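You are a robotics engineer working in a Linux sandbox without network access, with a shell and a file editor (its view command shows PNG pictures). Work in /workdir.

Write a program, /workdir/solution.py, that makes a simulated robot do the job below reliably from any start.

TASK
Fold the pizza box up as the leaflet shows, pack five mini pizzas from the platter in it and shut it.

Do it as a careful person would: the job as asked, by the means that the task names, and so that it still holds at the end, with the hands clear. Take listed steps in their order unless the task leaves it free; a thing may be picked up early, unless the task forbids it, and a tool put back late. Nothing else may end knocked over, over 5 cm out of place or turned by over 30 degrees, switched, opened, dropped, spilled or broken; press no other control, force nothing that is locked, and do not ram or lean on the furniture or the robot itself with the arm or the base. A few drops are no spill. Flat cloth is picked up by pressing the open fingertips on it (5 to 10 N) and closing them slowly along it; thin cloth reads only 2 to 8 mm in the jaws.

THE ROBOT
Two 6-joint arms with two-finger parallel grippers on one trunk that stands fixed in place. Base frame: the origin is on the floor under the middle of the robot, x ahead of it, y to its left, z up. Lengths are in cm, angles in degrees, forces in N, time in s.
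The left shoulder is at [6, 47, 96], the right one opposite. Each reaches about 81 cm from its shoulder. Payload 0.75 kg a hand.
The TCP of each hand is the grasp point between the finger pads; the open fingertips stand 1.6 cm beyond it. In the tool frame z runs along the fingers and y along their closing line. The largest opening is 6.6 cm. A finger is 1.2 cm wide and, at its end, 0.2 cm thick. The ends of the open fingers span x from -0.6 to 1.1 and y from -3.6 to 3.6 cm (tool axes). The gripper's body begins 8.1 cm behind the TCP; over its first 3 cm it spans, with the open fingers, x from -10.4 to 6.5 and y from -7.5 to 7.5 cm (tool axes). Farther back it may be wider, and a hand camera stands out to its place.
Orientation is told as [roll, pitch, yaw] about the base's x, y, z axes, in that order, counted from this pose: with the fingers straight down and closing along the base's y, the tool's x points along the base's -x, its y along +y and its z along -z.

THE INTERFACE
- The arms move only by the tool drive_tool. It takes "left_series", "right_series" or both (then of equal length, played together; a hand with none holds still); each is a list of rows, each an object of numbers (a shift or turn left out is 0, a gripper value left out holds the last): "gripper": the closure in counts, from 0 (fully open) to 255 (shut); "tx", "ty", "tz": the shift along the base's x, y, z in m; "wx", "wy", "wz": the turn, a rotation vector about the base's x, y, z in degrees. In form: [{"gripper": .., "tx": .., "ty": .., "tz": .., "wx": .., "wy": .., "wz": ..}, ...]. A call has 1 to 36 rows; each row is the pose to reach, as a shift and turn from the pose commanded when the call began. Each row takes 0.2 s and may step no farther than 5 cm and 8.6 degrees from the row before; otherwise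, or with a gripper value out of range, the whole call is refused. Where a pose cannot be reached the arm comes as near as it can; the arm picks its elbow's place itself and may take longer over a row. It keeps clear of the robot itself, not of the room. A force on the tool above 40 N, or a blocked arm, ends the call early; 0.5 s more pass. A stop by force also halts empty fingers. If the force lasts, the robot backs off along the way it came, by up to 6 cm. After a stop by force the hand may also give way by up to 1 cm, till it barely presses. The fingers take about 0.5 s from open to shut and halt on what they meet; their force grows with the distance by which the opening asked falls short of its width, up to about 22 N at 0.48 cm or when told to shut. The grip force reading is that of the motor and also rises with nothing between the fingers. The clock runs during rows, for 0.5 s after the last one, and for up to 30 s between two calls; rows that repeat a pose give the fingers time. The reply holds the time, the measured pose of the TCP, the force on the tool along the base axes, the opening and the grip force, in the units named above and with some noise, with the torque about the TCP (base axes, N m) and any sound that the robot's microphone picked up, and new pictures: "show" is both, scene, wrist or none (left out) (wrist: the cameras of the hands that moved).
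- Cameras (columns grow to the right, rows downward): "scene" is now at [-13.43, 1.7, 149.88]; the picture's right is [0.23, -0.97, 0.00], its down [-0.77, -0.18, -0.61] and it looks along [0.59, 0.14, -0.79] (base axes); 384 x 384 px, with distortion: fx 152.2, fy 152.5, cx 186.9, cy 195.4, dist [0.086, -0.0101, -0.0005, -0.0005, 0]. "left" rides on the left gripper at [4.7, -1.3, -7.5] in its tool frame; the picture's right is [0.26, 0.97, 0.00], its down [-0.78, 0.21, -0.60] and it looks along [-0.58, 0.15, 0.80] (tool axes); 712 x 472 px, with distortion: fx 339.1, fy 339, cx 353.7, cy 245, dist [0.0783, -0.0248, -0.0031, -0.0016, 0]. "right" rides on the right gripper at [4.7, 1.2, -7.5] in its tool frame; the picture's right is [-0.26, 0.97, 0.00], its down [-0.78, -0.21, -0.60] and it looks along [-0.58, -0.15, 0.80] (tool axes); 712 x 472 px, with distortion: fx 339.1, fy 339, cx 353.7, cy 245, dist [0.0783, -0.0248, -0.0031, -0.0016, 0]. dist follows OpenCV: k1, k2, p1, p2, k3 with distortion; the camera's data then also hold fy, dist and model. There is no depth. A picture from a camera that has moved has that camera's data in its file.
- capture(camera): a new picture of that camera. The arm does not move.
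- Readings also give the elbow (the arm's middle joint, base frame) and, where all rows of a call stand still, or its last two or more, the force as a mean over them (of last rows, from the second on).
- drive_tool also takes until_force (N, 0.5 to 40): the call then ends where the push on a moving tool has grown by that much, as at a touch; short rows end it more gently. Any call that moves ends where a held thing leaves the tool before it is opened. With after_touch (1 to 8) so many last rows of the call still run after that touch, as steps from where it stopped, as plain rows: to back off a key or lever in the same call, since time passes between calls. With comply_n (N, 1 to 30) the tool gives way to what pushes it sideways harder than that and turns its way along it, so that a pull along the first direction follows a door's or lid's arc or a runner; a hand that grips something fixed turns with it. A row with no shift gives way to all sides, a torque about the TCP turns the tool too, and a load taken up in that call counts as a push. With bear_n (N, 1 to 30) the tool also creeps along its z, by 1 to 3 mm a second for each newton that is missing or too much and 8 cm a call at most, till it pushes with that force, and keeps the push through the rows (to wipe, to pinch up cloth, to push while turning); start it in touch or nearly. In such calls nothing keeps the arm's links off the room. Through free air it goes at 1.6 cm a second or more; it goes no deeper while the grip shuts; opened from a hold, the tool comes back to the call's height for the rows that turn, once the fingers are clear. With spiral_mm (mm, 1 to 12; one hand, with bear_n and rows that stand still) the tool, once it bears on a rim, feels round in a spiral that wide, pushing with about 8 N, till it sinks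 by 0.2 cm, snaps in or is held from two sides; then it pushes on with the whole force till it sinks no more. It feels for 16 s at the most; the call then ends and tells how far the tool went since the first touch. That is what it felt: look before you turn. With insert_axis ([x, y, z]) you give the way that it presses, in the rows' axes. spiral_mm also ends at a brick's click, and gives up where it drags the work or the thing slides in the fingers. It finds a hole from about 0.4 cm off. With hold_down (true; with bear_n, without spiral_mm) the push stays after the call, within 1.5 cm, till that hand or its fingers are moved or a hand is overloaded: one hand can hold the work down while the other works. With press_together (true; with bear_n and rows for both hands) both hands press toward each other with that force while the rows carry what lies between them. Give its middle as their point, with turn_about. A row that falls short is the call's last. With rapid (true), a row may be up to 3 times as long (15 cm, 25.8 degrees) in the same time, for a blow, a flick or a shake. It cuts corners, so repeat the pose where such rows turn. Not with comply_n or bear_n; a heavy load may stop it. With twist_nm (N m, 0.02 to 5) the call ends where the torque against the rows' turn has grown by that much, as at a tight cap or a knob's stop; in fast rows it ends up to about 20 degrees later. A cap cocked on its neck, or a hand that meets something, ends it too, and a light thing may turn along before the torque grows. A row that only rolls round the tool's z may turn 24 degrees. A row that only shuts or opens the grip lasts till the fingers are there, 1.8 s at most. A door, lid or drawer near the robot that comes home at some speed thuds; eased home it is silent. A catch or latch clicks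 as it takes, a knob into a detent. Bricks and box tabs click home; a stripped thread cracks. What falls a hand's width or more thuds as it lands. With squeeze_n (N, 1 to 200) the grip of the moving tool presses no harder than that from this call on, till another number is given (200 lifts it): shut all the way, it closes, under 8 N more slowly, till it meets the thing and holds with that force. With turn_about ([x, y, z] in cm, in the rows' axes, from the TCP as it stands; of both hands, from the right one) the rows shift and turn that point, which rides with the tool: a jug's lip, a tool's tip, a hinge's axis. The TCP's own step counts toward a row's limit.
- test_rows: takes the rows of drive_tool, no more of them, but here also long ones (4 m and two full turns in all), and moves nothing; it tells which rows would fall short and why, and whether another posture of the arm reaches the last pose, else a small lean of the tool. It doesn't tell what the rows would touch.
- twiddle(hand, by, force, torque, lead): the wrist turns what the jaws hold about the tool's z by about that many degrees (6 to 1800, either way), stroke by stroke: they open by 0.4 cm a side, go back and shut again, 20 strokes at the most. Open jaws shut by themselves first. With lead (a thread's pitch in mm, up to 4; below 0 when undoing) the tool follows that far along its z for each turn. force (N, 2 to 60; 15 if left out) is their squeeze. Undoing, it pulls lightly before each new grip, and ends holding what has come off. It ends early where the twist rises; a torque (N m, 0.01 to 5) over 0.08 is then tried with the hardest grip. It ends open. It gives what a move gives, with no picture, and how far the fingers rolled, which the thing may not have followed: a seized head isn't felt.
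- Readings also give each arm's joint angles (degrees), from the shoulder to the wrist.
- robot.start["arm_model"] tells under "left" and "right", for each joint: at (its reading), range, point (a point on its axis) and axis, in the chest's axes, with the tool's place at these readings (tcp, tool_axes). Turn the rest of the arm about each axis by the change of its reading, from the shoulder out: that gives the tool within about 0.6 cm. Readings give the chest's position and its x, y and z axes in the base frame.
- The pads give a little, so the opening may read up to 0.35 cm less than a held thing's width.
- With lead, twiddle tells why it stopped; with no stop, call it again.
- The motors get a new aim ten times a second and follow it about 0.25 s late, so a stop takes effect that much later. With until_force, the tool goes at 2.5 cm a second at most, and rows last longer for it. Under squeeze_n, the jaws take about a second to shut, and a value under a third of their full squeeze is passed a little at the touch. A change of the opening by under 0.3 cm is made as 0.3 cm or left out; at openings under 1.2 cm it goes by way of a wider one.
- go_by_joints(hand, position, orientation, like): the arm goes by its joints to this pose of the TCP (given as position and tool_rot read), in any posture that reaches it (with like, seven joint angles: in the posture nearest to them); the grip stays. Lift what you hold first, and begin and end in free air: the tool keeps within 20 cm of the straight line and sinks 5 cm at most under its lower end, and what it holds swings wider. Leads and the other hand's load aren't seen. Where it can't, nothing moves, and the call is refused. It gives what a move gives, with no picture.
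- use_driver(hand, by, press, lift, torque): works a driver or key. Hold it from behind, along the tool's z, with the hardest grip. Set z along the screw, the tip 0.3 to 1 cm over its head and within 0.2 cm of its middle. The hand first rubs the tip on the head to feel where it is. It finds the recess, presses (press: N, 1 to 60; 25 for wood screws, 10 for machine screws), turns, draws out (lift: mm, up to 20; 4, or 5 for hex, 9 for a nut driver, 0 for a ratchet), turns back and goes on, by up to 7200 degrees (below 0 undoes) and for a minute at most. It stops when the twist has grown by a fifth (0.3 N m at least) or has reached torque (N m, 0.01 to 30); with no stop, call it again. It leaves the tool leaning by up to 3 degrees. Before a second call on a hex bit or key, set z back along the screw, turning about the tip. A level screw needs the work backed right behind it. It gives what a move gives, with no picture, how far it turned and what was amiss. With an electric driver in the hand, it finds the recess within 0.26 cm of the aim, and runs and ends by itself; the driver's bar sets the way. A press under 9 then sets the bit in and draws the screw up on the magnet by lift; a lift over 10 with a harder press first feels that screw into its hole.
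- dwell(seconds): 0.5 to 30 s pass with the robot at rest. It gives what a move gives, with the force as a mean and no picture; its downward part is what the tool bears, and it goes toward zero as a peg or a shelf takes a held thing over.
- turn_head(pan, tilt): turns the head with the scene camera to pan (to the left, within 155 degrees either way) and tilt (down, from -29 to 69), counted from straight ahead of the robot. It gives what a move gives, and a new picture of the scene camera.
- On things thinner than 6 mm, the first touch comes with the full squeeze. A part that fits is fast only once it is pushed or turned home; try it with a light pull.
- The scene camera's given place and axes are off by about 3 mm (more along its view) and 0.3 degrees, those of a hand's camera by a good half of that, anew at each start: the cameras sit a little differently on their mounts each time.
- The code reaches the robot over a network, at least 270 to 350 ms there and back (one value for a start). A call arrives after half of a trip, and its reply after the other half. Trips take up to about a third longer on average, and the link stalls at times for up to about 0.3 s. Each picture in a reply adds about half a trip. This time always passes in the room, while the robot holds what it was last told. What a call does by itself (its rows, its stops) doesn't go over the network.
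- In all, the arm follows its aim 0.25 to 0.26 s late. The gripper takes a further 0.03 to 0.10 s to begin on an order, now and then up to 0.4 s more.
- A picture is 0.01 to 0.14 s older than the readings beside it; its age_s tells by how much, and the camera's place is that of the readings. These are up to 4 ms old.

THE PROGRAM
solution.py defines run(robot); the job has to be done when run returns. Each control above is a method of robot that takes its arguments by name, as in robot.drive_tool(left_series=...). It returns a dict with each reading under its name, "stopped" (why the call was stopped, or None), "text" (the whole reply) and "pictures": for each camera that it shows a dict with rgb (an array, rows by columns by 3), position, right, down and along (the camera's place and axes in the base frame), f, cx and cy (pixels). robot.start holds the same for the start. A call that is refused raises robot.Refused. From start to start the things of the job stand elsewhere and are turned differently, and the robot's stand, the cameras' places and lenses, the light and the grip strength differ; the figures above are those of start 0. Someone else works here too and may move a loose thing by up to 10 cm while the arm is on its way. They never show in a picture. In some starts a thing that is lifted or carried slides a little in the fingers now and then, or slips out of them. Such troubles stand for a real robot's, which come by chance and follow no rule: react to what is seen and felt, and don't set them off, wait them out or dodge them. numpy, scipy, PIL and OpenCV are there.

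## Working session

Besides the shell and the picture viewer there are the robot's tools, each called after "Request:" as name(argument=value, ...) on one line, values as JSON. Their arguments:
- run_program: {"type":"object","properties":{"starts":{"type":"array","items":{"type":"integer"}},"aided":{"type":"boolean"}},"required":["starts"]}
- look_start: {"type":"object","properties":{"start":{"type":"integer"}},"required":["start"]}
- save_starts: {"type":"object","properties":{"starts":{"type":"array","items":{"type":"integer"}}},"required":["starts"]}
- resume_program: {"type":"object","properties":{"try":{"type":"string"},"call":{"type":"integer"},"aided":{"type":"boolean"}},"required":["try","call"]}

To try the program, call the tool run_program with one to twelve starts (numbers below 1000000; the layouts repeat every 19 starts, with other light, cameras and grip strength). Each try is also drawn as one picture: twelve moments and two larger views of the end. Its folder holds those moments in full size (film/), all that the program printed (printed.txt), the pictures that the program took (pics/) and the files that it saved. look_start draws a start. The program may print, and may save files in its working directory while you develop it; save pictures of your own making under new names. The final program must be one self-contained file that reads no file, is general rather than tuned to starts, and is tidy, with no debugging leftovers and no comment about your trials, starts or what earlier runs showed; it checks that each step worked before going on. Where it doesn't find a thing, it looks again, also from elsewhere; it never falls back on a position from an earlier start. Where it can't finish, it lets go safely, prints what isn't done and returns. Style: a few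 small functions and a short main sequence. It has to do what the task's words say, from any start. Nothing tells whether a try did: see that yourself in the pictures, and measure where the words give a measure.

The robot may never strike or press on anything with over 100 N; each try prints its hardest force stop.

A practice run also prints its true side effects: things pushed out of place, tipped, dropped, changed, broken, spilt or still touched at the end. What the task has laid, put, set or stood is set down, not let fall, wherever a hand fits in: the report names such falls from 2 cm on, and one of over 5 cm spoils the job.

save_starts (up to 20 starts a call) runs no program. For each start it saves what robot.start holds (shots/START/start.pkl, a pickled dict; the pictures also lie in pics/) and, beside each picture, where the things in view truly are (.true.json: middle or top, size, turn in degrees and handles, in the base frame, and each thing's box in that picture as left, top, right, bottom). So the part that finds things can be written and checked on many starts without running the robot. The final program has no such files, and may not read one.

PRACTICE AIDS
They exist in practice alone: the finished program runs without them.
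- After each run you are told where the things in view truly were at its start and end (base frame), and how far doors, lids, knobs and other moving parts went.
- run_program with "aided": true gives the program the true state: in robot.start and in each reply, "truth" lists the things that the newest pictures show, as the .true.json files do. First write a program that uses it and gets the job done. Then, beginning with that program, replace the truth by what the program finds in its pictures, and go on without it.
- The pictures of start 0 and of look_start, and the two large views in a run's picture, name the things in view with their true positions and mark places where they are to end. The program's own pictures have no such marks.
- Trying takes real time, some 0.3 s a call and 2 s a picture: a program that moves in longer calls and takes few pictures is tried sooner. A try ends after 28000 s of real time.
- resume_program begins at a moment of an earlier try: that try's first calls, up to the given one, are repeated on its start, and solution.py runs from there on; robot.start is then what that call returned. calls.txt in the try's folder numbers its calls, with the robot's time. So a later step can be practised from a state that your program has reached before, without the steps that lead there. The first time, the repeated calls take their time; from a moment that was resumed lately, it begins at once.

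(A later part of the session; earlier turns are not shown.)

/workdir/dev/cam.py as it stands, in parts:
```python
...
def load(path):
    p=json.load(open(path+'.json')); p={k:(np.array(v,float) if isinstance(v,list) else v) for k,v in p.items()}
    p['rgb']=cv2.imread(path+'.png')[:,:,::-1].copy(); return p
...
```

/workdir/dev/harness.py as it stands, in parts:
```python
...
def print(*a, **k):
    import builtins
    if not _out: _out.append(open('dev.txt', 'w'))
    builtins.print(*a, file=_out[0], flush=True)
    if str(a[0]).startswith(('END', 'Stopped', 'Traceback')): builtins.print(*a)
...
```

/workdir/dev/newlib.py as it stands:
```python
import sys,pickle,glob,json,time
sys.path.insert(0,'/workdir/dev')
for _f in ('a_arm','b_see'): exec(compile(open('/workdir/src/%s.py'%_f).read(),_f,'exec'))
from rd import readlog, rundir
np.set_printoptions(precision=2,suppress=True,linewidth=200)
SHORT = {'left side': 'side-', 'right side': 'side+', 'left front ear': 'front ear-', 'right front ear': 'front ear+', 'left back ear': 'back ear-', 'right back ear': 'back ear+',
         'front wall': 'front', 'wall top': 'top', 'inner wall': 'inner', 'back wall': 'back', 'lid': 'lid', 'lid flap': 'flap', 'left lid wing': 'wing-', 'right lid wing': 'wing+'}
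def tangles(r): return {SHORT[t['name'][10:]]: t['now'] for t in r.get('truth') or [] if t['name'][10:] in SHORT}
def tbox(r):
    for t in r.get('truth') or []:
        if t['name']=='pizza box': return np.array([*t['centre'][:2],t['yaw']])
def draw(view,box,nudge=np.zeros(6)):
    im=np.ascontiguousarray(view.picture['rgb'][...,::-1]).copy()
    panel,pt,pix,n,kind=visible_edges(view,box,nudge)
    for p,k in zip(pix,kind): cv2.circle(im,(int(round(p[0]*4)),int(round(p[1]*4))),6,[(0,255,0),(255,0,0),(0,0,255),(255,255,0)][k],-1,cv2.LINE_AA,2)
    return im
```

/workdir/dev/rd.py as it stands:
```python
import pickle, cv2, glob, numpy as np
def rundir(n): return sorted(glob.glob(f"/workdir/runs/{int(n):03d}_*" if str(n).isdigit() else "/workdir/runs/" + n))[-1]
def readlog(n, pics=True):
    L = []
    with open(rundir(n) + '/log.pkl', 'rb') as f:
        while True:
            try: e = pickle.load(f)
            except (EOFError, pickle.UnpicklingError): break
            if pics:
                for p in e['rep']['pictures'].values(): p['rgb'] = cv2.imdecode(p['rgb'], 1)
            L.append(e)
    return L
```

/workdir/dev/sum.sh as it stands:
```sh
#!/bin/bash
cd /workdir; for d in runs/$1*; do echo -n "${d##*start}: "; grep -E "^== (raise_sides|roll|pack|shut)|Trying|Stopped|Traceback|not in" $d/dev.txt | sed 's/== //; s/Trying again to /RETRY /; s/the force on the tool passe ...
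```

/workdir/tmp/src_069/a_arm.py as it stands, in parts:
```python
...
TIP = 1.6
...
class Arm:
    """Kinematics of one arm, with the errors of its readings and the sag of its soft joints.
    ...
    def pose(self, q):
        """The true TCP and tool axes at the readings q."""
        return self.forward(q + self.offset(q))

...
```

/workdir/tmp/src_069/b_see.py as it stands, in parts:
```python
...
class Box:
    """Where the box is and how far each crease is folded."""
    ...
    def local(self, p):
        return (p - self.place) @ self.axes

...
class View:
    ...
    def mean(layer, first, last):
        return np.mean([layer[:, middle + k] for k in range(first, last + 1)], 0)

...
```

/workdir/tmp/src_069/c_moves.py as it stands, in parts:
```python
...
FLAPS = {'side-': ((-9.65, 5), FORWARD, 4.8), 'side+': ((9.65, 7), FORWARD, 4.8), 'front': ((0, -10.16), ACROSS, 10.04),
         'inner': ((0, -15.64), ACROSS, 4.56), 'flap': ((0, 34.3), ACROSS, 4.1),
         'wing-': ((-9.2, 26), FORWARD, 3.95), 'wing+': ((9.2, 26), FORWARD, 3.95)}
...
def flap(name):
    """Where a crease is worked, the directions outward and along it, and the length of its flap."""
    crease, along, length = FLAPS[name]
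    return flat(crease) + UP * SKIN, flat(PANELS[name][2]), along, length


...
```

```bash
cd /workdir; cut -c1-170 runs/069_start55/dev.txt | sed -n '/== raise_lid/,$p'; dev/sum.sh 069 | cut -c1-250 | grep -v "^7:\|^26:"
```

```text
== raise_lid at #282
#292 849s look_at_flap (41.1 1.0 1) err -0.47 1.04 0.3 [158 0.65] | wing+ -2/0
#302 880s look_at_flap (41.0 1.0 1) err -0.54 0.97 0.3 [160 0.63] | wing+ -1/0
#312 913s look_at_flap (40.8 0.9 2) err -0.51 1.03 0.5 [151 0.58] | be+ 87/91 wing+ -0/1
#322 945s look_at_flap (40.5 0.8 2) err -0.57 1.02 0.4 [165 0.58] | be+ 87/91 wing+ 2/3
#332 977s look_at_flap (39.8 0.6 3) err -0.55 1.04 0.4 [135 0.59] | be+ 86/91 wing+ 17/16
#341 1007s look_at_flap (39.8 0.5 4) err -0.46 0.93 0.7 [134 0.59] | wing+ 35/36
#350 1040s look_at_flap (39.7 0.5 4) err -0.38 0.86 1.0 [128 0.58] | wing+ 83/82
#359 1073s look_at_flap (39.8 0.6 2) err -0.47 0.93 0.4 [153 0.69] | wing+ 97/97
#369 1100s look_at_flap (39.5 -0.2 3) err -0.89 0.91 0.5 [197 0.65] | flap 15/13
#378 1125s look_at_flap (39.6 -0.4 2) err -0.94 0.78 0.3 [199 0.76] | flap 27/28
#387 1151s look_at_flap (39.6 -0.6 2) err -0.89 0.81 0.3 [194 0.65] | flap 53/54
  #390 stopped in row 5 (left hand): the force on the tool passed its limit at 44 N (the readings are from after the stop); the commanded pose is now the measured one
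Trying again to lift the edge of the wing-: stopped in row 5 (left hand): the force on the tool passed its limit at 44 N (the readings are from after the stop); the comma
#397 1151s search (40.0 -2.0 2) err -0.50 -0.60 0.3  | flap 53/54
#401 1183s recover (40.2 -0.5 2) err -0.30 0.91 0.3 [169 0.73] | wing- -1/0
#406 1201s look_at_flap (40.0 -0.7 2) err -0.53 0.75 0.3 [191 0.66] | wing- 0/0
#416 1231s look_at_flap (40.2 -0.6 2) err -0.55 0.85 -0.0 [191 0.69] | wing- 0/0
  #419 stopped in row 6 (left hand): the force on the tool passed its limit at 46 N (the readings are from after the stop); the commanded pose is now the measured one
Trying again to lift the edge of the wing-: stopped in row 6 (left hand): the force on the tool passed its limit at 46 N (the readings are from after the stop); the comma
#426 1231s search (40.0 -2.0 2) err -0.70 -0.50 1.0  | wing- 0/0
#430 1262s recover (40.4 -0.6 2) err -0.28 0.94 1.0 [150 0.73] | wing- -1/0
#435 1281s look_at_flap (40.1 -0.6 2) err -0.59 0.89 0.9 [193 0.69] | wing- 1/0
#445 1311s look_at_flap (40.3 -0.7 2) err -0.56 0.85 0.5 [187 0.67] | wing- 1/0
#455 1341s look_at_flap (40.5 -0.7 1) err -0.53 0.93 0.3 [189 0.72] | wing- 1/0
#465 1371s look_at_flap (40.7 -0.7 0) err -0.56 0.86 0.4 [185 0.70] | wing- 1/0
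#475 1401s look_at_flap (41.1 -0.8 -1) err -0.52 0.87 0.4 [195 0.75] | wing- 1/0
#485 1431s look_at_flap (41.2 -0.9 -1) err -0.58 0.89 -0.1 [188 0.70] | wing- 1/0
#495 1461s look_at_flap (41.3 -1.0 -1) err -0.61 0.83 -0.1 [191 0.75] | wing- 1/0
Stopped: could not lift the edge of the wing-. Not done: raise lid, pack, shut.
END [41.9 -1.8 -1. ] wing- 0 flap 53 lid 0 be- 87 wing+ 96 back -0 top 90 be+ 91
41: raise_sides#45;roll_front#177;RETRY lift the edge of the wing-: row 7 (left hand): F> 43 N ;pack#391;shut#477;
43: raise_sides#57;RETRY lift the edge of the side+: row 8 (left hand): F> 40 N ;roll_front#243;pack#418;shut#502;
46: raise_sides#45;roll_front#187;pack#364;RETRY pack all the pizzas: out of the right hand's reach;shut#441;
48: raise_sides#52;roll_front#184;pack#360;shut#437;
49: raise_sides#57;roll_front#225;pack#431;shut#517;
53: raise_sides#58;roll_front#200;pack#367;shut#453;
55: raise_sides#58;roll_front#244;RETRY lift the edge of the wing-: row 5 (left hand): F> 44 N ;RETRY lift the edge of the wing-: row 6 (left hand): F> 46 N ;Stopped: could not lift the edge of the wing-. ;
64: Stopped: row 9 (left hand): F> 51 N ;
```

```bash
cd /workdir; cat dev/t_calls.py; sed -n 56,300p src/a_arm.py
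```

```text
from newlib import *
L=readlog(sys.argv[1],False); a,b=int(sys.argv[2]),int(sys.argv[3]); keys=sys.argv[4].split(',') if len(sys.argv)>4 else []
import os
base=int(os.environ.get('BASE',0))
sts=sorted(glob.glob(rundir(sys.argv[1])+'/st_*.pkl'))
for e in L[a-base:b-base+1]:
    n=e['n']+base; r=e['rep']
    if 'left_position' not in r: print(n,e['name']); continue
    S=pickle.load(open(([s for s in sts if int(s[-7:-4])<n] or sts)[-1],'rb')); box=Box(*S['boxes'][0]); out=''
    for i,h in enumerate(('left','right')):
        if h+'_series' in e['kw']:
            arm=Arm(h,r); arm.error=S['arms'][i]['error']; p,R=arm.pose(arm.q); w=r[h+'_grip_width']
            tips=[box.local(p+R@np.array([0.3,s*w/2,TIP])) for s in (-1,1)]
            out+='%s %d rows tips %s %s F%s w%.2f/%.0f '%(h[0],len(e['kw'][h+'_series']),tips[0],tips[1],np.round(np.array(r[h+'_ft_force'])@box.axes),w,r[h+'_finger_force'])
    t=tangles(r); tb=tbox(r)
    print(n,e['name'][:5],out,' '.join('%s %.0f'%(k,t[k]) for k in keys if k in t),'' if tb is None else tb,r['stopped'] or '')
    """Values after first, up to last, no more than size apart."""
    return np.linspace(first, last, int(abs(last - first) / size) + 2)[1:]


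# ---------------------------------------------------------------- the arms

DOWN = np.diag([-1.0, 1.0, -1.0])
OPEN = 6.6
TIP = 1.6
UPPER_ARM, FOREARM, HAND, ELBOW_BEND = 30.594, 30.0, 19.97, np.radians(11.31)
LIMITS = np.radians([[-175, 175], [-104, 70], [26, 178], [-175, 175], [-105, 126], [-175, 175]])
GIVE = np.radians([0.75, 0.15, 0.15, 0.8, 0.4, 0.0]) / 100
FINGER_BALLS = (0.15, 1.1, 0.5), (0.4, 0, 0.8), (0.7, -1.6, 1.15), (0.9, -3.6, 1.7), (0.7, -6.0, 2.3)
BODY_BALLS = ([(0, y, -9.5, 2.4) for y in (-5.8, -3, 0, 3, 5.8)] + [(0, 0, z, 3.3) for z in (-12.5, -16, -20)]
              + [(-8.0, 0, -11.3, 3.0), (-4.5, 0, -12.3, 1.6), (5.2, 1.2, -8.3, 1.5), (3, 1.0, -9.5, 1.3)])
ERROR_SIZE = np.r_[np.radians([1, 1, 1, 2.5, 2.5, 2.5]), [0.2] * 3, np.radians([0.2, 0.2, 0.2, 0.1, 0.5])]


def pointing(azimuth, tilt, roll=0.0):
    """Tool axes with the fingers leaning by tilt from straight down toward azimuth."""
    return rz(np.radians(azimuth)) @ ry(-np.radians(tilt)) @ rz(np.radians(roll)) @ DOWN


class Arm:
    """Kinematics of one arm, with the errors of its readings and the sag of its soft joints.

    error holds six joint offsets, the shift and turn of the hand camera, and two bends under weight.
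    """

    def __init__(self, name, reply):
        self.name, self.sign = name, 1.0 if name == 'right' else -1.0
        self.shoulder = np.array([6.0, -47.0 * self.sign, 96.0])
        self.error, self.softness, self.lags = np.zeros(14), np.ones((2, 6)), []
        self.gap = OPEN
        self.read(reply)
        self.halt()

    def read(self, reply):
        rough = np.radians(np.delete(reply[self.name + '_joint angles'], 2))
        axes = Rotation.from_euler('xyz', reply[self.name + '_tool_rot'], degrees=True).as_matrix() @ DOWN
        fine = self.inverse(np.array(reply[self.name + '_position']), axes, rough)
        self.q = rough if fine is None or np.abs(fine - rough).max() > 0.02 else fine
        self.width = reply[self.name + '_grip_width']

    def halt(self):
        """Take the present place as the goal; the commanded pose is then known only roughly."""
        self.goal, self.way, self.push, self.adrift = self.q.copy(), np.zeros(6), NO_PUSH, True
        self.command = self.forward(self.q + self.lead(self.q))

    def chain(self, q):
        """TCP, tool axes, and the axis and place of each joint."""
        s = self.sign
        waist = rz(s * q[0])
        elbow = self.shoulder + waist @ ry(q[1] + ELBOW_BEND)[:, 2] * UPPER_ARM
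        fore = waist @ ry(q[1] + q[2])
        wrist = elbow + fore[:, 2] * FOREARM
        rolled = fore @ rz(s * q[3])
        axes = rolled @ ry(q[4]) @ rz(s * q[5])
        hinges = np.array([s * UP, waist[:, 1], waist[:, 1], s * fore[:, 2], rolled[:, 1], s * axes[:, 2]])
        return wrist + axes[:, 2] * HAND, axes, hinges, np.array([self.shoulder] * 2 + [elbow] + [wrist] * 3)

    def forward(self, q):
        return self.chain(q)[:2]

    def inverse(self, p, axes, near):
        w = p - axes[:, 2] * HAND - self.shoulder
        span = np.linalg.norm(w)
        if span > UPPER_ARM + FOREARM - 0.05:
            return None
        waist = np.arctan2(w[1], w[0])
        elbow = np.arccos(np.clip((span ** 2 - UPPER_ARM ** 2 - FOREARM ** 2) / (2 * UPPER_ARM * FOREARM), -1, 1))
        upper = np.arctan2(np.hypot(w[0], w[1]), w[2]) - np.arctan2(FOREARM * np.sin(elbow), UPPER_ARM + FOREARM * np.cos(elbow))
        m = (rz(waist) @ ry(upper + elbow)).T @ axes
        rolls, pitch = np.arctan2([m[1, 2], m[2, 1]], [m[0, 2], -m[2, 0]]), np.arccos(np.clip(m[2, 2], -1, 1))
        postures = []
        for flip in (0, 1):
            a, b = self.sign * ((rolls + flip * np.pi + np.pi) % (2 * np.pi) - np.pi)
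            postures.append(np.array([self.sign * waist, upper - ELBOW_BEND, elbow + ELBOW_BEND, a, pitch * (1 - 2 * flip), b]))
        return postures[0] if near is None else min(postures, key=lambda q: np.abs(q - near).sum())

    def balls(self, q, gap):
        """Balls (x, y, z, radius) that roughly fill the hand and the forearm."""
        p, axes, _, places = self.chain(q)
        hand = np.array([(0.3, side * (gap / 2 + y), z, r) for side in (-1, 1) for y, z, r in FINGER_BALLS] + BODY_BALLS) * [1, self.sign, 1, 1]
        return np.vstack([np.c_[p + hand[:, :3] @ axes.T, hand[:, 3]], np.c_[np.linspace(places[3], places[2], 8), np.full(8, 3.0)]])

    def clearance(self, plan, other):
        """How near the rows of a plan bring this arm to the other one."""
        mine, others = np.vstack([self.balls(q, gap) for q, gap, _ in plan])[:, None], other.balls(other.goal, other.gap)
        return (np.linalg.norm(mine[..., :3] - others[:, :3], axis=-1) - mine[..., 3] - others[:, 3]).min()

    def weight(self, q):
        """Torque of the arm's own weight at each joint, in N m."""
        _, axes, hinges, places = self.chain(q)
        torque = np.zeros(6)
        for mass, centre, joints in ((0.8, (places[1] + places[2]) / 2, 2), (0.9, places[2] * 0.45 + places[3] * 0.55, 3),
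                                     (0.75, places[3] + axes[:, 2] * 8, 6)):
            arm = centre - places
            torque[:joints] += mass * 0.0981 * (hinges[:, 1] * arm[:, 0] - hinges[:, 0] * arm[:, 1])[:joints]
        return torque

    def offset(self, q):
        """True joint angles less their readings."""
        torque = self.weight(q)
        return self.error[:6] + [0, 0, self.error[12] * (torque[2] - 3.3), 0, self.error[13] * torque[4], 0]

    def pose(self, q):
        """The true TCP and tool axes at the readings q."""
        return self.forward(q + self.offset(q))

    def solve(self, p, axes, near=None):
        """The readings at which the tool truly has this pose."""
        q = self.inverse(p, axes, near)
        if q is None or np.any(q < LIMITS[:, 0]) or np.any(q > LIMITS[:, 1]):
            raise OutOfReach('the %s hand cannot reach %s' % (self.name, np.round(p)))
        return q - self.offset(q)

    def camera(self, picture, q):
        """The true axes and place of the hand camera in a picture taken at the readings q."""
        (p0, axes0), (p1, axes1), (axes, eye) = self.forward(q), self.pose(q), camera_of(picture)
        return axes1 @ rotation(self.error[9:12]) @ axes0.T @ axes, p1 + axes1 @ (axes0.T @ (eye - p0) + self.error[6:9])

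    def sag_and_friction(self, q):
        torque = self.weight(q)
        return np.radians([-0.148 * torque * [0, 1, 1, 0, 0, 0],
                           self.way * (np.abs(torque) * [0, 0.112, 0.125, 0, 0, 0] + [0.1, 0, 0, 0.2, 0.19, 0.2])])

    def lead(self, q):
        """How far the command has to run ahead for the joints to come to rest at q."""
        return (self.sag_and_friction(q) * self.softness).sum(0)

    def strain(self, q, push):
        """The further lead that makes the fingertips push with this force."""
        p, axes, hinges, places = self.chain(q)
        return GIVE * (np.cross(hinges, p + axes[:, 2] * TIP - places) @ push)

    def learn_softness(self):
        """Refit the sag and friction of shoulder and elbow from a free move that has just ended."""
        self.lags.append((self.sag_and_friction(self.goal), self.inverse(*self.command, self.goal) - self.q))
        for j in (1, 2):
            model = np.array([parts[:, j] for parts, _ in self.lags]) / np.radians(0.2)
            found = np.array([lag[j] for _, lag in self.lags]) / np.radians(0.2)
            self.softness[:, j] = np.linalg.solve(model.T @ model + 25 * np.eye(2), model.T @ found + 25)

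    def aim(self, q, gap, push):
        """Make q the goal; gives the pose and gap to command for it."""
        strain = self.strain(q, push)
        moved = q + strain - self.goal - self.strain(self.goal, self.push)
        self.way = np.clip(self.way + moved / np.radians(0.12), -1, 1)
        if push[2] < -9:
            self.way[1:3] = np.sign(strain[1:3])
        self.goal, self.push, self.gap = q, push, gap
        return (*self.forward(q + self.lead(q) + strain), self.gap)

    def line(self, row, poses, step=1.0, turn=5.0):
        """A plan of rows (joints, gap, push) from a row along straight lines through poses (TCP, axes, gap, push)."""
        q, _, push0 = row
        (p0, axes0), plan = self.pose(q), []
        for p, axes, gap, push in poses:
            spin = rotvec(axes @ axes0.T)
            count = max(np.linalg.norm(p - p0) / step, np.linalg.norm(push - push0) / 8, np.degrees(np.linalg.norm(spin)) / turn)
            for s in np.linspace(0, 1, int(count - 0.02) + 2)[1:]:
                before, q = q, self.solve(p0 + (p - p0) * s, rotation(spin * s) @ axes0, q)
                if np.abs(q - before).max() > 0.5:
                    raise OutOfReach('the %s wrist would flip near %s' % (self.name, np.round(p)))
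                plan.append((q, gap, push0 + (push - push0) * s))
            p0, axes0, push0 = p, axes, push
        return plan

    def swing(self, q1, gap):
        """A plan of rows that turns all joints evenly to q1, in a low arch."""
        q0 = self.goal
        poses = [self.forward(q0 + (q1 - q0) * s) for s in np.linspace(0, 1, 11)]
        count = 10 * max(max(np.linalg.norm(a[0] - b[0]) / 2.8, np.degrees(np.linalg.norm(rotvec(a[1] @ b[1].T))) / 6)
                         for a, b in zip(poses, poses[1:]))
        arch = np.array([0, -min(0.006 * count, 0.06), 0, 0, 0, 0])
        return [(q0 + (q1 - q0) * s + arch * np.sin(np.pi * s), gap, NO_PUSH) for s in np.linspace(0, 1, int(count) + 2)[1:]]


class Rig:
    """Sends plans to the robot and keeps track of what each arm was told."""

    def __init__(self, robot):
        self.robot, self.heard = robot, ''
        self.arms = self.left, self.right = Arm('left', robot.start), Arm('right', robot.start)

    def call(self, control, **arguments):
        try:
            reply = control(**arguments)
        except self.robot.Refused as refusal:
            for arm in self.arms:
                arm.halt()
            raise Trouble(refusal) from None
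        for arm in self.arms:
            arm.read(reply)
        self.heard += ''.join(line for line in reply['text'].split('\n') if line.startswith('heard'))
        return reply

    def restate(self, arm, like):
        """Command the arm's pose anew, in full, after the robot has changed it."""
        p, axes = arm.command
        self.call(self.robot.go_by_joints, hand=arm.name, position=p.tolist(), like=np.insert(np.degrees(like), 2, 0).tolist(),
                  orientation=Rotation.from_matrix(axes @ DOWN).as_euler('xyz', degrees=True).tolist())
        arm.adrift = False

    def fly(self, arm, q, gap):
        """Go through free air to the joints q."""
        self.play(arm, arm.swing(q, gap))
        if arm.adrift or np.abs(arm.q - q).max() > 0.35:
            self.restate(arm, q)

    def play(self, arm, plan, **options):
        """Play a plan of one arm; gives the last reply. Card that springs from the fingers is no reason to give up."""
        rows = self.spaced(arm.command, [arm.aim(*row) for row in plan])
        for _ in range(len(rows) // 36 + 8):
            reply = self.call(self.robot.drive_tool, **{arm.name + '_series': [self.row(arm, *row) for row in rows[:36]]}, **options)
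            stop = reply['stopped']
            if stop and 'left the tool' not in stop:
                for each in self.arms:
                    each.halt()
                raise Trouble(stop)
            done = min(int(stop.split('row ')[1].split()[0]) if stop else 36, len(rows))
            arm.command, rows = rows[done - 1][:2], rows[done:]
            arm.adrift |= 'out of reach' in reply['text']
            for each in self.arms if stop else ():
                self.restate(each, each.q)
            if not rows:
                return reply
        raise Trouble('the move kept being stopped')

    @staticmethod
    def spaced(was, rows):
        """The poses to command, with more put in where one row would step too far."""
        spaced = []
        for p, axes, gap in rows:
            shift, spin = p - was[0], rotvec(axes @ was[1].T)
            count = int(max(np.linalg.norm(shift) / 4.8, np.linalg.norm(spin) / 0.145))
            spaced += [(was[0] + shift * s, rotation(spin * s) @ was[1], gap) for s in np.linspace(0, 1, count + 2)[1:]]
            was = p, axes
        return spaced

    @staticmethod
    def row(arm, p, axes, gap):
        values = np.clip(255 * (1 - gap / OPEN), 0, 255), *(p - arm.command[0]) / 100, *np.degrees(rotvec(axes @ arm.command[1].T))
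        return dict(zip(('gripper', 'tx', 'ty', 'tz', 'wx', 'wy', 'wz'), map(float, values)))
```

```bash
cd /workdir/dev; echo 55 wing-; python3 t_calls.py 069_start55 388 390 wing- | cut -c1-190;  python3 t_calls.py 069_start55 407 412 wing- | cut -c1-190; python3 t_calls.py 069_start55 446 451 wing- | cut -c1-190; echo 55 wing+;  python3 t_calls.py 069_start55 283 288 wing+ | cut -c1-190; grep -n "wing- " ../runs/069_start53/dev.txt | head -2| cut -c1-120; grep "calibrated" -A2 ../runs/069_start55/dev.txt; grep misfit ../runs/069_start55/dev.txt; sed -n 110,122p ../src/c_moves.py
```

```text
55 wing-
388 drive l 12 rows tips [-13.76  26.02   6.85] [-7.17 26.04  7.19] F[-3.  3.  2.] w6.60/0  wing- 0 [40.5 -1.4  2. ] 
389 drive l 12 rows tips [-13.71  25.97   0.06] [-7.51 25.91  0.34] F[-7.  4. 19.] w6.21/2  wing- 0 [40.5 -1.4  2. ] 
390 drive l 9 rows tips [-13.54  25.94   0.08] [-7.96 25.87  0.31] F[ 0. -0.  2.] w5.59/1  wing- 0 [40.5 -1.4  2. ] stopped in row 5 (left hand): the force on the tool passed its limit at 44
407 drive l 9 rows tips [-13.67  26.22   7.16] [-7.1  26.23  7.48] F[-3.  4.  0.] w6.58/0  wing- 0 [40.5 -1.4  2. ] 
408 drive l 12 rows tips [-13.67  26.     0.07] [-7.52 25.98  0.32] F[-6.  3.  9.] w6.16/1  wing- 0 [40.5 -1.4  2. ] 
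409 drive l 9 rows tips [-13.16  26.01   0.25] [-7.83 25.95  0.24] F[-12.   4.  25.] w5.33/8  wing- 4 [40.5 -1.4  2. ] 
410 drive l 18 rows tips [-11.95  26.08   2.07] [-7.85 26.03  0.35] F[-10.  -0.  19.] w4.45/0  wing- 0 [40.5 -1.4  2. ] 
411 drive l 2 rows tips [-10.96  26.59   2.18] [-6.92 26.68  0.5 ] F[ 1. -0. -2.] w4.37/0  wing- 0 [40.6 -1.3  2. ] 
412 drive l 11 rows tips [-13.27  25.92   8.91] [-7.2  25.96  6.36] F[ 0. -0. -5.] w6.58/0  wing- 0 [40.7 -1.5  2. ] 
446 drive l 9 rows tips [-13.76  26.17   7.08] [-7.18 26.21  7.39] F[-3.  3.  1.] w6.58/0  wing- 0 [40.9 -1.5  1. ] 
447 drive l 12 rows tips [-13.61  25.95   0.03] [-7.46 25.86  0.28] F[-8.  4. 13.] w6.16/2  wing- 0 [40.9 -1.5  1. ] 
448 drive l 9 rows tips [-13.2   25.95   0.25] [-7.84 25.85  0.25] F[-10.   2.  22.] w5.36/8  wing- 3 [40.9 -1.5  1. ] 
449 drive l 18 rows tips [-12.04  25.98   2.1 ] [-7.89 25.94  0.35] F[-9. -0. 16.] w4.50/0  wing- 0 [40.9 -1.5  1. ] 
450 drive l 2 rows tips [-10.93  26.57   2.22] [-6.85 26.65  0.52] F[ 1.  0. -4.] w4.42/0  wing- 0 [41.  -1.5  1. ] 
451 drive l 10 rows tips [-13.14  26.1    8.97] [-7.05 26.1   6.42] F[ 2. -1. -3.] w6.60/0  wing- 0 [41.  -1.6  1. ] 
55 wing+
283 drive l 15 rows tips [ 6.92 25.85  7.14] [13.49 25.87  6.81] F[-6.  2.  1.] w6.58/0  wing+ 0 [41.8  0.1  0. ] 
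284 drive l 12 rows tips [ 7.16 25.95  0.24] [13.27 25.96 -0.06] F[ 9. -4. -2.] w6.11/1  wing+ 0 [41.8  0.1  1. ] 
285 drive l 9 rows tips [ 7.16 25.89  0.14] [13.22 25.9   0.12] F[14. -4. 22.] w6.06/8  wing+ 4 [41.8  0.1  1. ] 
286 drive l 18 rows tips [ 7.18 25.84  0.17] [11.11 25.82  1.77] F[ 4. -0. 25.] w4.24/0  wing+ 0 [41.8  0.1  1. ] 
287 drive l 2 rows tips [ 7.17 25.87  0.22] [11.17 25.81  1.87] F[ 2.  2. 12.] w4.32/0  wing+ 0 [41.8  0.1  1. ] 
288 drive l 11 rows tips [ 7.03 26.02  6.27] [13.12 26.01  8.83] F[ 1. -0. -4.] w6.60/0  wing+ 0 [41.6  0.   1. ] 
44:#325 994s look_at_flap (41.5 -0.6 -3) err 0.50 0.32 1.0 [162 0.57] | top 82/89 wing- 15/16
45:#334 1022s look_at_flap (41.8 -0.8 -4) err 0.47 0.33 0.4 [154 0.68] | top 82/89 wing- 33/36
#39 0s calibrated z 73.97 (34.6 10.0 -4) err -0.62 0.74 0.2  | 
    left [-0.61  0.39 -0.27 -2.13  3.49  0.15] [ 0.12 -0.11 -0.13] [-0.06 -0.1   0.01 -0.05 -0.08] [1.1  0.88 0.99 0.73]
    right [ 0.89  0.19 -0.39  0.02 -0.45  3.49] [-0.09  0.05  0.21] [-0.07  0.14  0.01  0.   -0.23] [0.95 1.26 1.07 1.23]
    misfit l0.9 l0.5 l0.9 l0.7 l0.6 l0.3 r0.4 r0.5 r0.4 r0.7 r0.5 r0.2 []
    misfit l0.7 l0.4 l0.8 l0.6 l0.5 l0.2 r0.4 r0.4 r0.3 r0.6 r0.4 r0.2 []
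    misfit l0.7 l0.4 l0.8 l0.6 l0.6 l0.2 r0.5 r0.4 r0.4 r0.7 r0.4 r0.2 l0.1 r0.1 [0.03, 0.08]

    return [stage(*[at(0, 0, 0, OPEN, lift) for lift in (7, 1, 0)], at(0, 7, 0, OPEN), *[at(0, 7)] * 3),
            stage(*[at(0, press) for press in (13, 19, 24)], *[at(a, 24, 1.3) for a in (0, 0, 0, 1.5, 3, 4.5)], squeeze_n=10),
            stage(*[at(a, 24, 1.3) for a in steps(4.5, 40, 2)], squeeze_n=squeeze),
            stage(at(40, 10, 1.3)),
            stage(*[at(40, 6, 0, OPEN)] * 3, at(40, 0, 0, OPEN, 0.5), at(40, 0, 0, OPEN, 6), squeeze_n=200)]


def curl_path(length, angle, top, steepest=36):
    """One fingertip stays on the card behind a crease while the other pad sweeps the flap up to top.

    Gives how far behind the crease, and the rise of the closing line, the gap and the flap's angle along the way.
    """
```

```bash
cd /workdir/dev; cat > t_nick.py <<'E'
from newlib import *
import os
rows=[]
for d in sorted(sum((glob.glob('/workdir/runs/%s_start*'%r) for r in sys.argv[1:]),[])):
    try: L=readlog(os.path.basename(d),False)
    except Exception as x: continue
    sts=sorted(glob.glob(d+'/st_*.pkl'))
    for i,e in enumerate(L):
        if e['kw'].get('squeeze_n')!=10 or i+4>=len(L): continue
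        h='left' if 'left_series' in e['kw'] else 'right'
        S=pickle.load(open([s for s in sts if int(s[-7:-4])<e['n']][-1],'rb')); box=Box(*S['boxes'][0])
        def tips(k):
            r=L[i+k]['rep']; arm=Arm(h,r); arm.error=S['arms'][h=='right']['error']; p,R=arm.pose(arm.q); w=r[h+'_grip_width']
            return np.array([box.local(p+R@np.array([0.3,s*w/2,TIP])) for s in (-1,1)]),w,np.array(r[h+'_ft_force'])@box.axes,r[h+'_finger_force']
        t=tips(0)[0].mean(0)
        name=min(FLAPS,key=lambda n:np.linalg.norm(flap(n)[0]+flap(n)[1]-t)+9*(n=='front'))
        crease,out,along,length=flap(name); behind=6.15-length
        def f(k):
            T,w,F,ff=tips(k); T=T[np.argsort(T@out)]
            return [(T[0]-crease)@out+behind,T[0][2],(T[1]-crease)@out-length,T[1][2],w,F@out,F[2],ff,tangles(L[i+k]['rep']).get(name,np.nan)]
        stop=bool(e['rep']['stopped']) and 'limit' in e['rep']['stopped']
        try: rows.append(dict(run=os.path.basename(d),n=e['n'],name=name,stop=stop,sq=L[i+1]['kw'].get('squeeze_n'),hover=f(-2),s1=f(-1),s2=f(0),s3=f(1),end=tangles(L[i+4]['rep']).get(name,np.nan),was=S['boxes'][0][2][name]))
        except Exception as x: pass
pickle.dump(rows,open('/workdir/tmp/nicks.pkl','wb')); print(len(rows))
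E
timeout 550 python3 t_nick.py 063 068 069; python3 - <<'E'
import pickle,numpy as np
np.set_printoptions(precision=2,suppress=True,linewidth=200)
R=pickle.load(open('/workdir/tmp/nicks.pkl','rb'))
print('cols: holder out, z | outer out, z | w Fout Fz grip angle')
for name in sorted({r['name'] for r in R}):
    X=[r for r in R if r['name']==name]
    for lab,Y in (('ok',[r for r in X if not r['stop'] and r['end']>=6]),('bad',[r for r in X if not r['stop'] and not r['end']>=6]),('stop',[r for r in X if r['stop']])):
        if not Y: continue
        print(name,lab,len(Y),'sq',[sum(r['sq']==s for r in Y) for s in (13,20,15,24)])
        for k in ('s1','s2'): print('    ',k,np.nanmean([r[k] for r in Y],0),'sd',np.nanstd([r[k] for r in Y],0)[:5])
E
```

```text
Traceback (most recent call last):
  File "/workdir/dev/t_nick.py", line 16, in <module>
    name=min(FLAPS,key=lambda n:np.linalg.norm(flap(n)[0]+flap(n)[1]-t)+9*(n=='front'))
             ^^^^^
NameError: name 'FLAPS' is not defined
Traceback (most recent call last):
  File "<stdin>", line 3, in <module>
FileNotFoundError: [Errno 2] No such file or directory: '/workdir/tmp/nicks.pkl'
```

```bash
cd /workdir/dev; sed -i "s#^import os#import os\nexec(open('/workdir/src/c_moves.py').read())#" t_nick.py; cat > t_nick2.py <<'E'
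import pickle,numpy as np
np.set_printoptions(precision=2,suppress=True,linewidth=200)
R=pickle.load(open('/workdir/tmp/nicks.pkl','rb'))
print('cols: holder out, z | outer out, z | w Fout Fz grip angle')
for name in sorted({r['name'] for r in R}):
    X=[r for r in R if r['name']==name]
    for lab,Y in (('ok',[r for r in X if not r['stop'] and r['end']>=6]),('bad',[r for r in X if not r['stop'] and not r['end']>=6]),('stop',[r for r in X if r['stop']])):
        if not Y: continue
        print(name,lab,len(Y),'sq',[sum(r['sq']==s for r in Y) for s in (13,20,15,24)])
        for k in ('s1','s2'): print('    ',k,np.nanmean([r[k] for r in Y],0),'sd',np.nanstd([r[k] for r in Y],0)[:5])
E
timeout 550 python3 t_nick.py 063 068 069; python3 t_nick2.py
```

```text
796
cols: holder out, z | outer out, z | w Fout Fz grip angle
flap ok 113 sq [20, 2, 1, 0]
     s1 [ 0.09  0.26 -0.26 -0.    5.8   3.95 14.9   2.59 20.31] sd [0.27 0.06 0.49 0.06 0.31]
     s2 [ 0.13  0.3  -1.49  1.02  4.79  6.17 22.9   5.41 47.24] sd [0.31 0.09 1.48 1.22 1.09]
flap bad 3 sq [2, 1, 0, 0]
     s1 [ 0.59  0.22  0.58 -0.06  6.14  4.4  11.83  1.27  0.1 ] sd [0.06 0.05 0.07 0.04 0.02]
     s2 [ 0.61  0.23 -0.03  0.23  5.5   8.63 25.83  8.67  2.2 ] sd [0.05 0.04 0.11 0.05 0.15]
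inner ok 11 sq [5, 4, 2, 0]
     s1 [ 0.22  0.28  0.18  0.01  6.11  7.28 10.14  0.93  2.86] sd [0.14 0.04 0.13 0.04 0.06]
     s2 [ 0.24  0.28 -0.    0.31  5.9  12.21 24.23  8.8   4.97] sd [0.14 0.03 0.18 0.04 0.25]
inner bad 19 sq [17, 2, 0, 0]
     s1 [ 0.29  0.27  0.18  0.01  6.05  7.51 10.44  0.26 -0.02] sd [0.09 0.04 0.09 0.04 0.04]
     s2 [ 0.29  0.26 -0.11  0.29  5.75 10.89 23.19  8.61  1.56] sd [0.09 0.03 0.13 0.04 0.19]
side+ ok 153 sq [18, 4, 3, 0]
     s1 [-0.28  0.3  -0.6   0.03  5.83  9.89  9.56  2.97 23.85] sd [0.41 0.07 0.57 0.07 0.26]
     s2 [-0.25  0.32 -1.73  1.06  4.93  7.56 25.43  6.54 49.3 ] sd [0.44 0.08 1.67 1.31 1.31]
side+ bad 3 sq [3, 0, 0, 0]
     s1 [ 0.27  0.35  0.22  0.08  6.1   9.7  -0.27  0.1   0.07] sd [0.05 0.05 0.03 0.06 0.03]
     s2 [ 0.22  0.32 -0.    0.36  5.93 13.37 26.87  8.4   3.7 ] sd [0.08 0.05 0.03 0.06 0.08]
side+ stop 1 sq [0, 0, 0, 0]
     s1 [ 0.1   0.5   0.03  0.22  6.09 10.96 -1.7   0.3   0.  ] sd [0. 0. 0. 0. 0.]
     s2 [-0.5   0.49 -1.13  0.14  5.53  1.69 -0.8   0.    0.  ] sd [0. 0. 0. 0. 0.]
side- ok 162 sq [19, 4, 0, 0]
     s1 [-0.11  0.36 -0.48  0.12  5.78  5.93 18.37  2.99 23.93] sd [0.39 0.06 0.57 0.08 0.27]
     s2 [-0.1   0.38 -1.74  1.14  4.77  6.6  25.86  6.49 51.52] sd [0.41 0.08 1.76 1.28 1.41]
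side- bad 3 sq [3, 0, 0, 0]
     s1 [ 0.53  0.44  0.47  0.17  6.1   7.81 17.07  1.5   0.1 ] sd [0.03 0.01 0.08 0.01 0.08]
     s2 [ 0.7   0.38  0.04  0.42  5.49 10.59 24.8   8.17  3.  ] sd [0.1  0.02 0.07 0.03 0.1 ]
wing+ ok 136 sq [14, 7, 2, 3]
     s1 [-0.46  0.38 -0.73  0.58  5.96  6.77  8.13  2.68 30.57] sd [0.8  0.08 0.96 1.03 0.2 ]
     s2 [-0.46  0.37 -1.96  1.18  4.88  7.21 23.58  6.52 61.07] sd [0.82 0.09 1.93 1.22 1.61]
wing+ bad 20 sq [11, 4, 4, 1]
     s1 [ 0.11  0.25  0.05 -0.03  6.09  8.68 -1.1   0.33  0.11] sd [0.1  0.04 0.11 0.05 0.03]
     s2 [ 0.12  0.2  -0.03  0.17  5.99 11.74 25.38  8.56  3.85] sd [0.13 0.04 0.08 0.05 0.1 ]
wing- ok 130 sq [11, 8, 2, 0]
     s1 [-0.24  0.29 -0.57  0.48  5.9   6.14 15.08  2.54 29.44] sd [0.82 0.05 0.91 1.   0.3 ]
     s2 [-0.22  0.3  -1.82  1.14  4.8   6.29 24.46  5.56 59.02] sd [0.83 0.06 1.78 1.22 1.62]
wing- bad 39 sq [11, 4, 1, 2]
     s1 [ 0.37  1.13 -1.09  1.    4.7   2.83  7.52  0.63 51.56] sd [0.09 0.79 1.36 0.92 1.32]
     s2 [ 1.39  1.02 -2.08  1.02  2.68  4.84 14.12 10.73 50.36] sd [0.76 0.72 1.9  0.73 2.65]
wing- stop 3 sq [0, 0, 0, 0]
     s1 [ 0.42  0.34  0.44  0.07  6.17  7.21 17.8   2.2   0.27] sd [0.07 0.01 0.09 0.01 0.03]
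     s2 [0.78 0.33 0.3  0.1  5.67 0.2  0.77 0.63 0.27] sd [0.18 0.03 0.08 0.02 0.19]
```

```bash
cd /workdir/dev; sed -i "s#^print('cols#R=[r for r in R if r['was']<6.5 and (r['sq'] in (13,15,20,24) or r['stop'])]\nprint('cols#" t_nick2.py; python3 t_nick2.py; python3 - <<'E'
import pickle,numpy as np,collections
R=[r for r in pickle.load(open('/workdir/tmp/nicks.pkl','rb')) if r['was']<6.5 and (r['sq'] in (13,15,20,24) or r['stop'])]
D=collections.defaultdict(lambda:collections.defaultdict(list))
for r in R: D[r['run']][r['name']].append('X' if r['stop'] else '%.0f'%r['end'])
for k,v in D.items(): print(k[:3],k[9:],' | '.join('%s %s'%(n,','.join(a)) for n,a in v.items()))
E
```

```text
cols: holder out, z | outer out, z | w Fout Fz grip angle
flap ok 23 sq [20, 2, 1, 0]
     s1 [ 0.37  0.24  0.31 -0.04  6.1   3.65 10.66  0.61  0.55] sd [0.12 0.06 0.13 0.06 0.04]
     s2 [ 0.45  0.22 -0.05  0.21  5.65  8.06 23.52  8.85  4.13] sd [0.14 0.05 0.08 0.05 0.14]
flap bad 3 sq [2, 1, 0, 0]
     s1 [ 0.59  0.22  0.58 -0.06  6.14  4.4  11.83  1.27  0.1 ] sd [0.06 0.05 0.07 0.04 0.02]
     s2 [ 0.61  0.23 -0.03  0.23  5.5   8.63 25.83  8.67  2.2 ] sd [0.05 0.04 0.11 0.05 0.15]
inner ok 11 sq [5, 4, 2, 0]
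     s1 [ 0.22  0.28  0.18  0.01  6.11  7.28 10.14  0.93  2.86] sd [0.14 0.04 0.13 0.04 0.06]
     s2 [ 0.24  0.28 -0.    0.31  5.9  12.21 24.23  8.8   4.97] sd [0.14 0.03 0.18 0.04 0.25]
inner bad 19 sq [17, 2, 0, 0]
     s1 [ 0.29  0.27  0.18  0.01  6.05  7.51 10.44  0.26 -0.02] sd [0.09 0.04 0.09 0.04 0.04]
     s2 [ 0.29  0.26 -0.11  0.29  5.75 10.89 23.19  8.61  1.56] sd [0.09 0.03 0.13 0.04 0.19]
side+ ok 25 sq [18, 4, 3, 0]
     s1 [ 0.21  0.34  0.13  0.07  6.08 11.83 -0.94  0.14  1.04] sd [0.1  0.06 0.11 0.06 0.03]
     s2 [ 0.23  0.3  -0.06  0.34  5.86 13.32 26.14  8.67  4.83] sd [0.15 0.05 0.08 0.05 0.13]
side+ bad 3 sq [3, 0, 0, 0]
     s1 [ 0.27  0.35  0.22  0.08  6.1   9.7  -0.27  0.1   0.07] sd [0.05 0.05 0.03 0.06 0.03]
     s2 [ 0.22  0.32 -0.    0.36  5.93 13.37 26.87  8.4   3.7 ] sd [0.08 0.05 0.03 0.06 0.08]
side+ stop 1 sq [0, 0, 0, 0]
     s1 [ 0.1   0.5   0.03  0.22  6.09 10.96 -1.7   0.3   0.  ] sd [0. 0. 0. 0. 0.]
     s2 [-0.5   0.49 -1.13  0.14  5.53  1.69 -0.8   0.    0.  ] sd [0. 0. 0. 0. 0.]
side- ok 23 sq [19, 4, 0, 0]
     s1 [ 0.35  0.3   0.25  0.03  6.06  6.25 13.23  0.63  0.86] sd [0.12 0.07 0.13 0.08 0.07]
     s2 [ 0.37  0.28 -0.01  0.32  5.77  9.69 24.27  8.9   4.6 ] sd [0.19 0.05 0.09 0.06 0.2 ]
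side- bad 3 sq [3, 0, 0, 0]
     s1 [ 0.53  0.44  0.47  0.17  6.1   7.81 17.07  1.5   0.1 ] sd [0.03 0.01 0.08 0.01 0.08]
     s2 [ 0.7   0.38  0.04  0.42  5.49 10.59 24.8   8.17  3.  ] sd [0.1  0.02 0.07 0.03 0.1 ]
wing+ ok 26 sq [14, 7, 2, 3]
     s1 [ 0.15  0.28  0.08  0.    6.09  8.95 -1.15  0.23  1.95] sd [0.1  0.05 0.1  0.06 0.03]
     s2 [ 0.18  0.22 -0.04  0.2   5.93 11.31 25.89  8.62  5.71] sd [0.12 0.05 0.09 0.06 0.12]
wing+ bad 20 sq [11, 4, 4, 1]
     s1 [ 0.11  0.25  0.05 -0.03  6.09  8.68 -1.1   0.33  0.11] sd [0.1  0.04 0.11 0.05 0.03]
     s2 [ 0.12  0.2  -0.03  0.17  5.99 11.74 25.38  8.56  3.85] sd [0.13 0.04 0.08 0.05 0.1 ]
wing- ok 21 sq [11, 8, 2, 0]
     s1 [ 0.34  0.25  0.28 -0.01  6.1   6.88 13.47  1.    0.86] sd [0.11 0.04 0.14 0.04 0.06]
     s2 [ 0.37  0.23 -0.01  0.23  5.78 10.94 25.37  8.71  4.48] sd [0.14 0.04 0.08 0.04 0.15]
wing- bad 18 sq [11, 4, 1, 2]
     s1 [ 0.41  0.28  0.38  0.01  6.13  7.17 13.13  1.28  0.25] sd [0.1  0.04 0.13 0.05 0.06]
     s2 [ 0.59  0.24 -0.03  0.23  5.53 10.31 23.57  8.87  3.27] sd [0.2  0.02 0.12 0.03 0.21]
wing- stop 3 sq [0, 0, 0, 0]
     s1 [ 0.42  0.34  0.44  0.07  6.17  7.21 17.8   2.2   0.27] sd [0.07 0.01 0.09 0.01 0.03]
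     s2 [0.78 0.33 0.3  0.1  5.67 0.2  0.77 0.63 0.27] sd [0.18 0.03 0.08 0.02 0.19]
063 1 inner 4 | side- 14 | side+ 15 | wing+ 16 | flap 15 | wing- 14
063 10 inner 6 | side- 14 | side+ 15 | wing+ 14 | flap 15 | wing- 15
063 11 inner -0,4,7 | side- 15 | side+ 16 | wing+ 15 | flap 16 | wing- 15
063 12 inner 5 | side- 15 | side+ 15 | wing+ 15 | flap 15 | wing- 16
063 16 inner 5 | side- 15 | side+ 0,10 | wing+ 0,10 | flap 15 | wing- 0,10
063 17 inner 6,10 | side- 13 | side+ 16 | wing+ 6,15,24 | flap 12 | wing- 0,8
063 24 inner 5,10 | side- 4,12 | side+ 16 | wing+ 16 | flap 15 | wing- 0,1,15
063 28 inner 5 | side- 14 | side+ 14 | wing+ 15 | flap 9,20 | wing- 15
063 34 inner 6 | side- 14 | side+ 14 | wing+ 0,9,20 | flap 14 | wing- 1,9
063 37 inner 4 | side- 14 | side+ 15 | wing+ 0,10 | flap 15 | wing- 0,5,16
068 1 inner 5,8 | side- 14 | side+ 15 | wing+ 15 | flap 15 | wing- 14
068 16 inner 5 | side- 15 | side+ 0,8,18 | wing+ 0,0,0,9 | flap 15 | wing- 0,9
068 18 inner 4 | side- 15 | side+ 14 | wing+ 16 | flap 11 | wing- 15
068 35 inner 6 | side- 15 | side+ 15 | wing+ 16 | flap 0,0,13 | wing- 14
068 9 inner 5 | side- 16 | side+ 15 | wing+ 16 | flap 15 | wing- 16
069 41 inner 5 | side- 13 | side+ 14 | wing+ 0,0,0,9,22 | flap 15 | wing- X,11
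069 43 inner 5 | side- 4,13 | side+ X,6,16 | wing+ 0,10 | flap 14 | wing- 0,8
069 46 inner 6,9 | side- 15 | side+ 13 | wing+ 0,10 | flap 16 | wing- 3,14
069 48 inner 5 | side- 15 | side+ 15 | wing+ 15 | flap 0,12 | wing- 14
069 49 inner -0,6,9 | side- 13 | side+ 14 | wing+ 0,0,0,8,21 | flap 16 | wing- 3,13
069 53 inner 6 | side- 6,17 | side+ 15 | wing+ 0,9 | flap 15 | wing- 16
069 55 inner 7 | side- 4,7 | side+ 0,11,20 | wing+ 0,0,1,3,16 | flap 13 | wing- X,0,X,0,0,0,0,0,0
```

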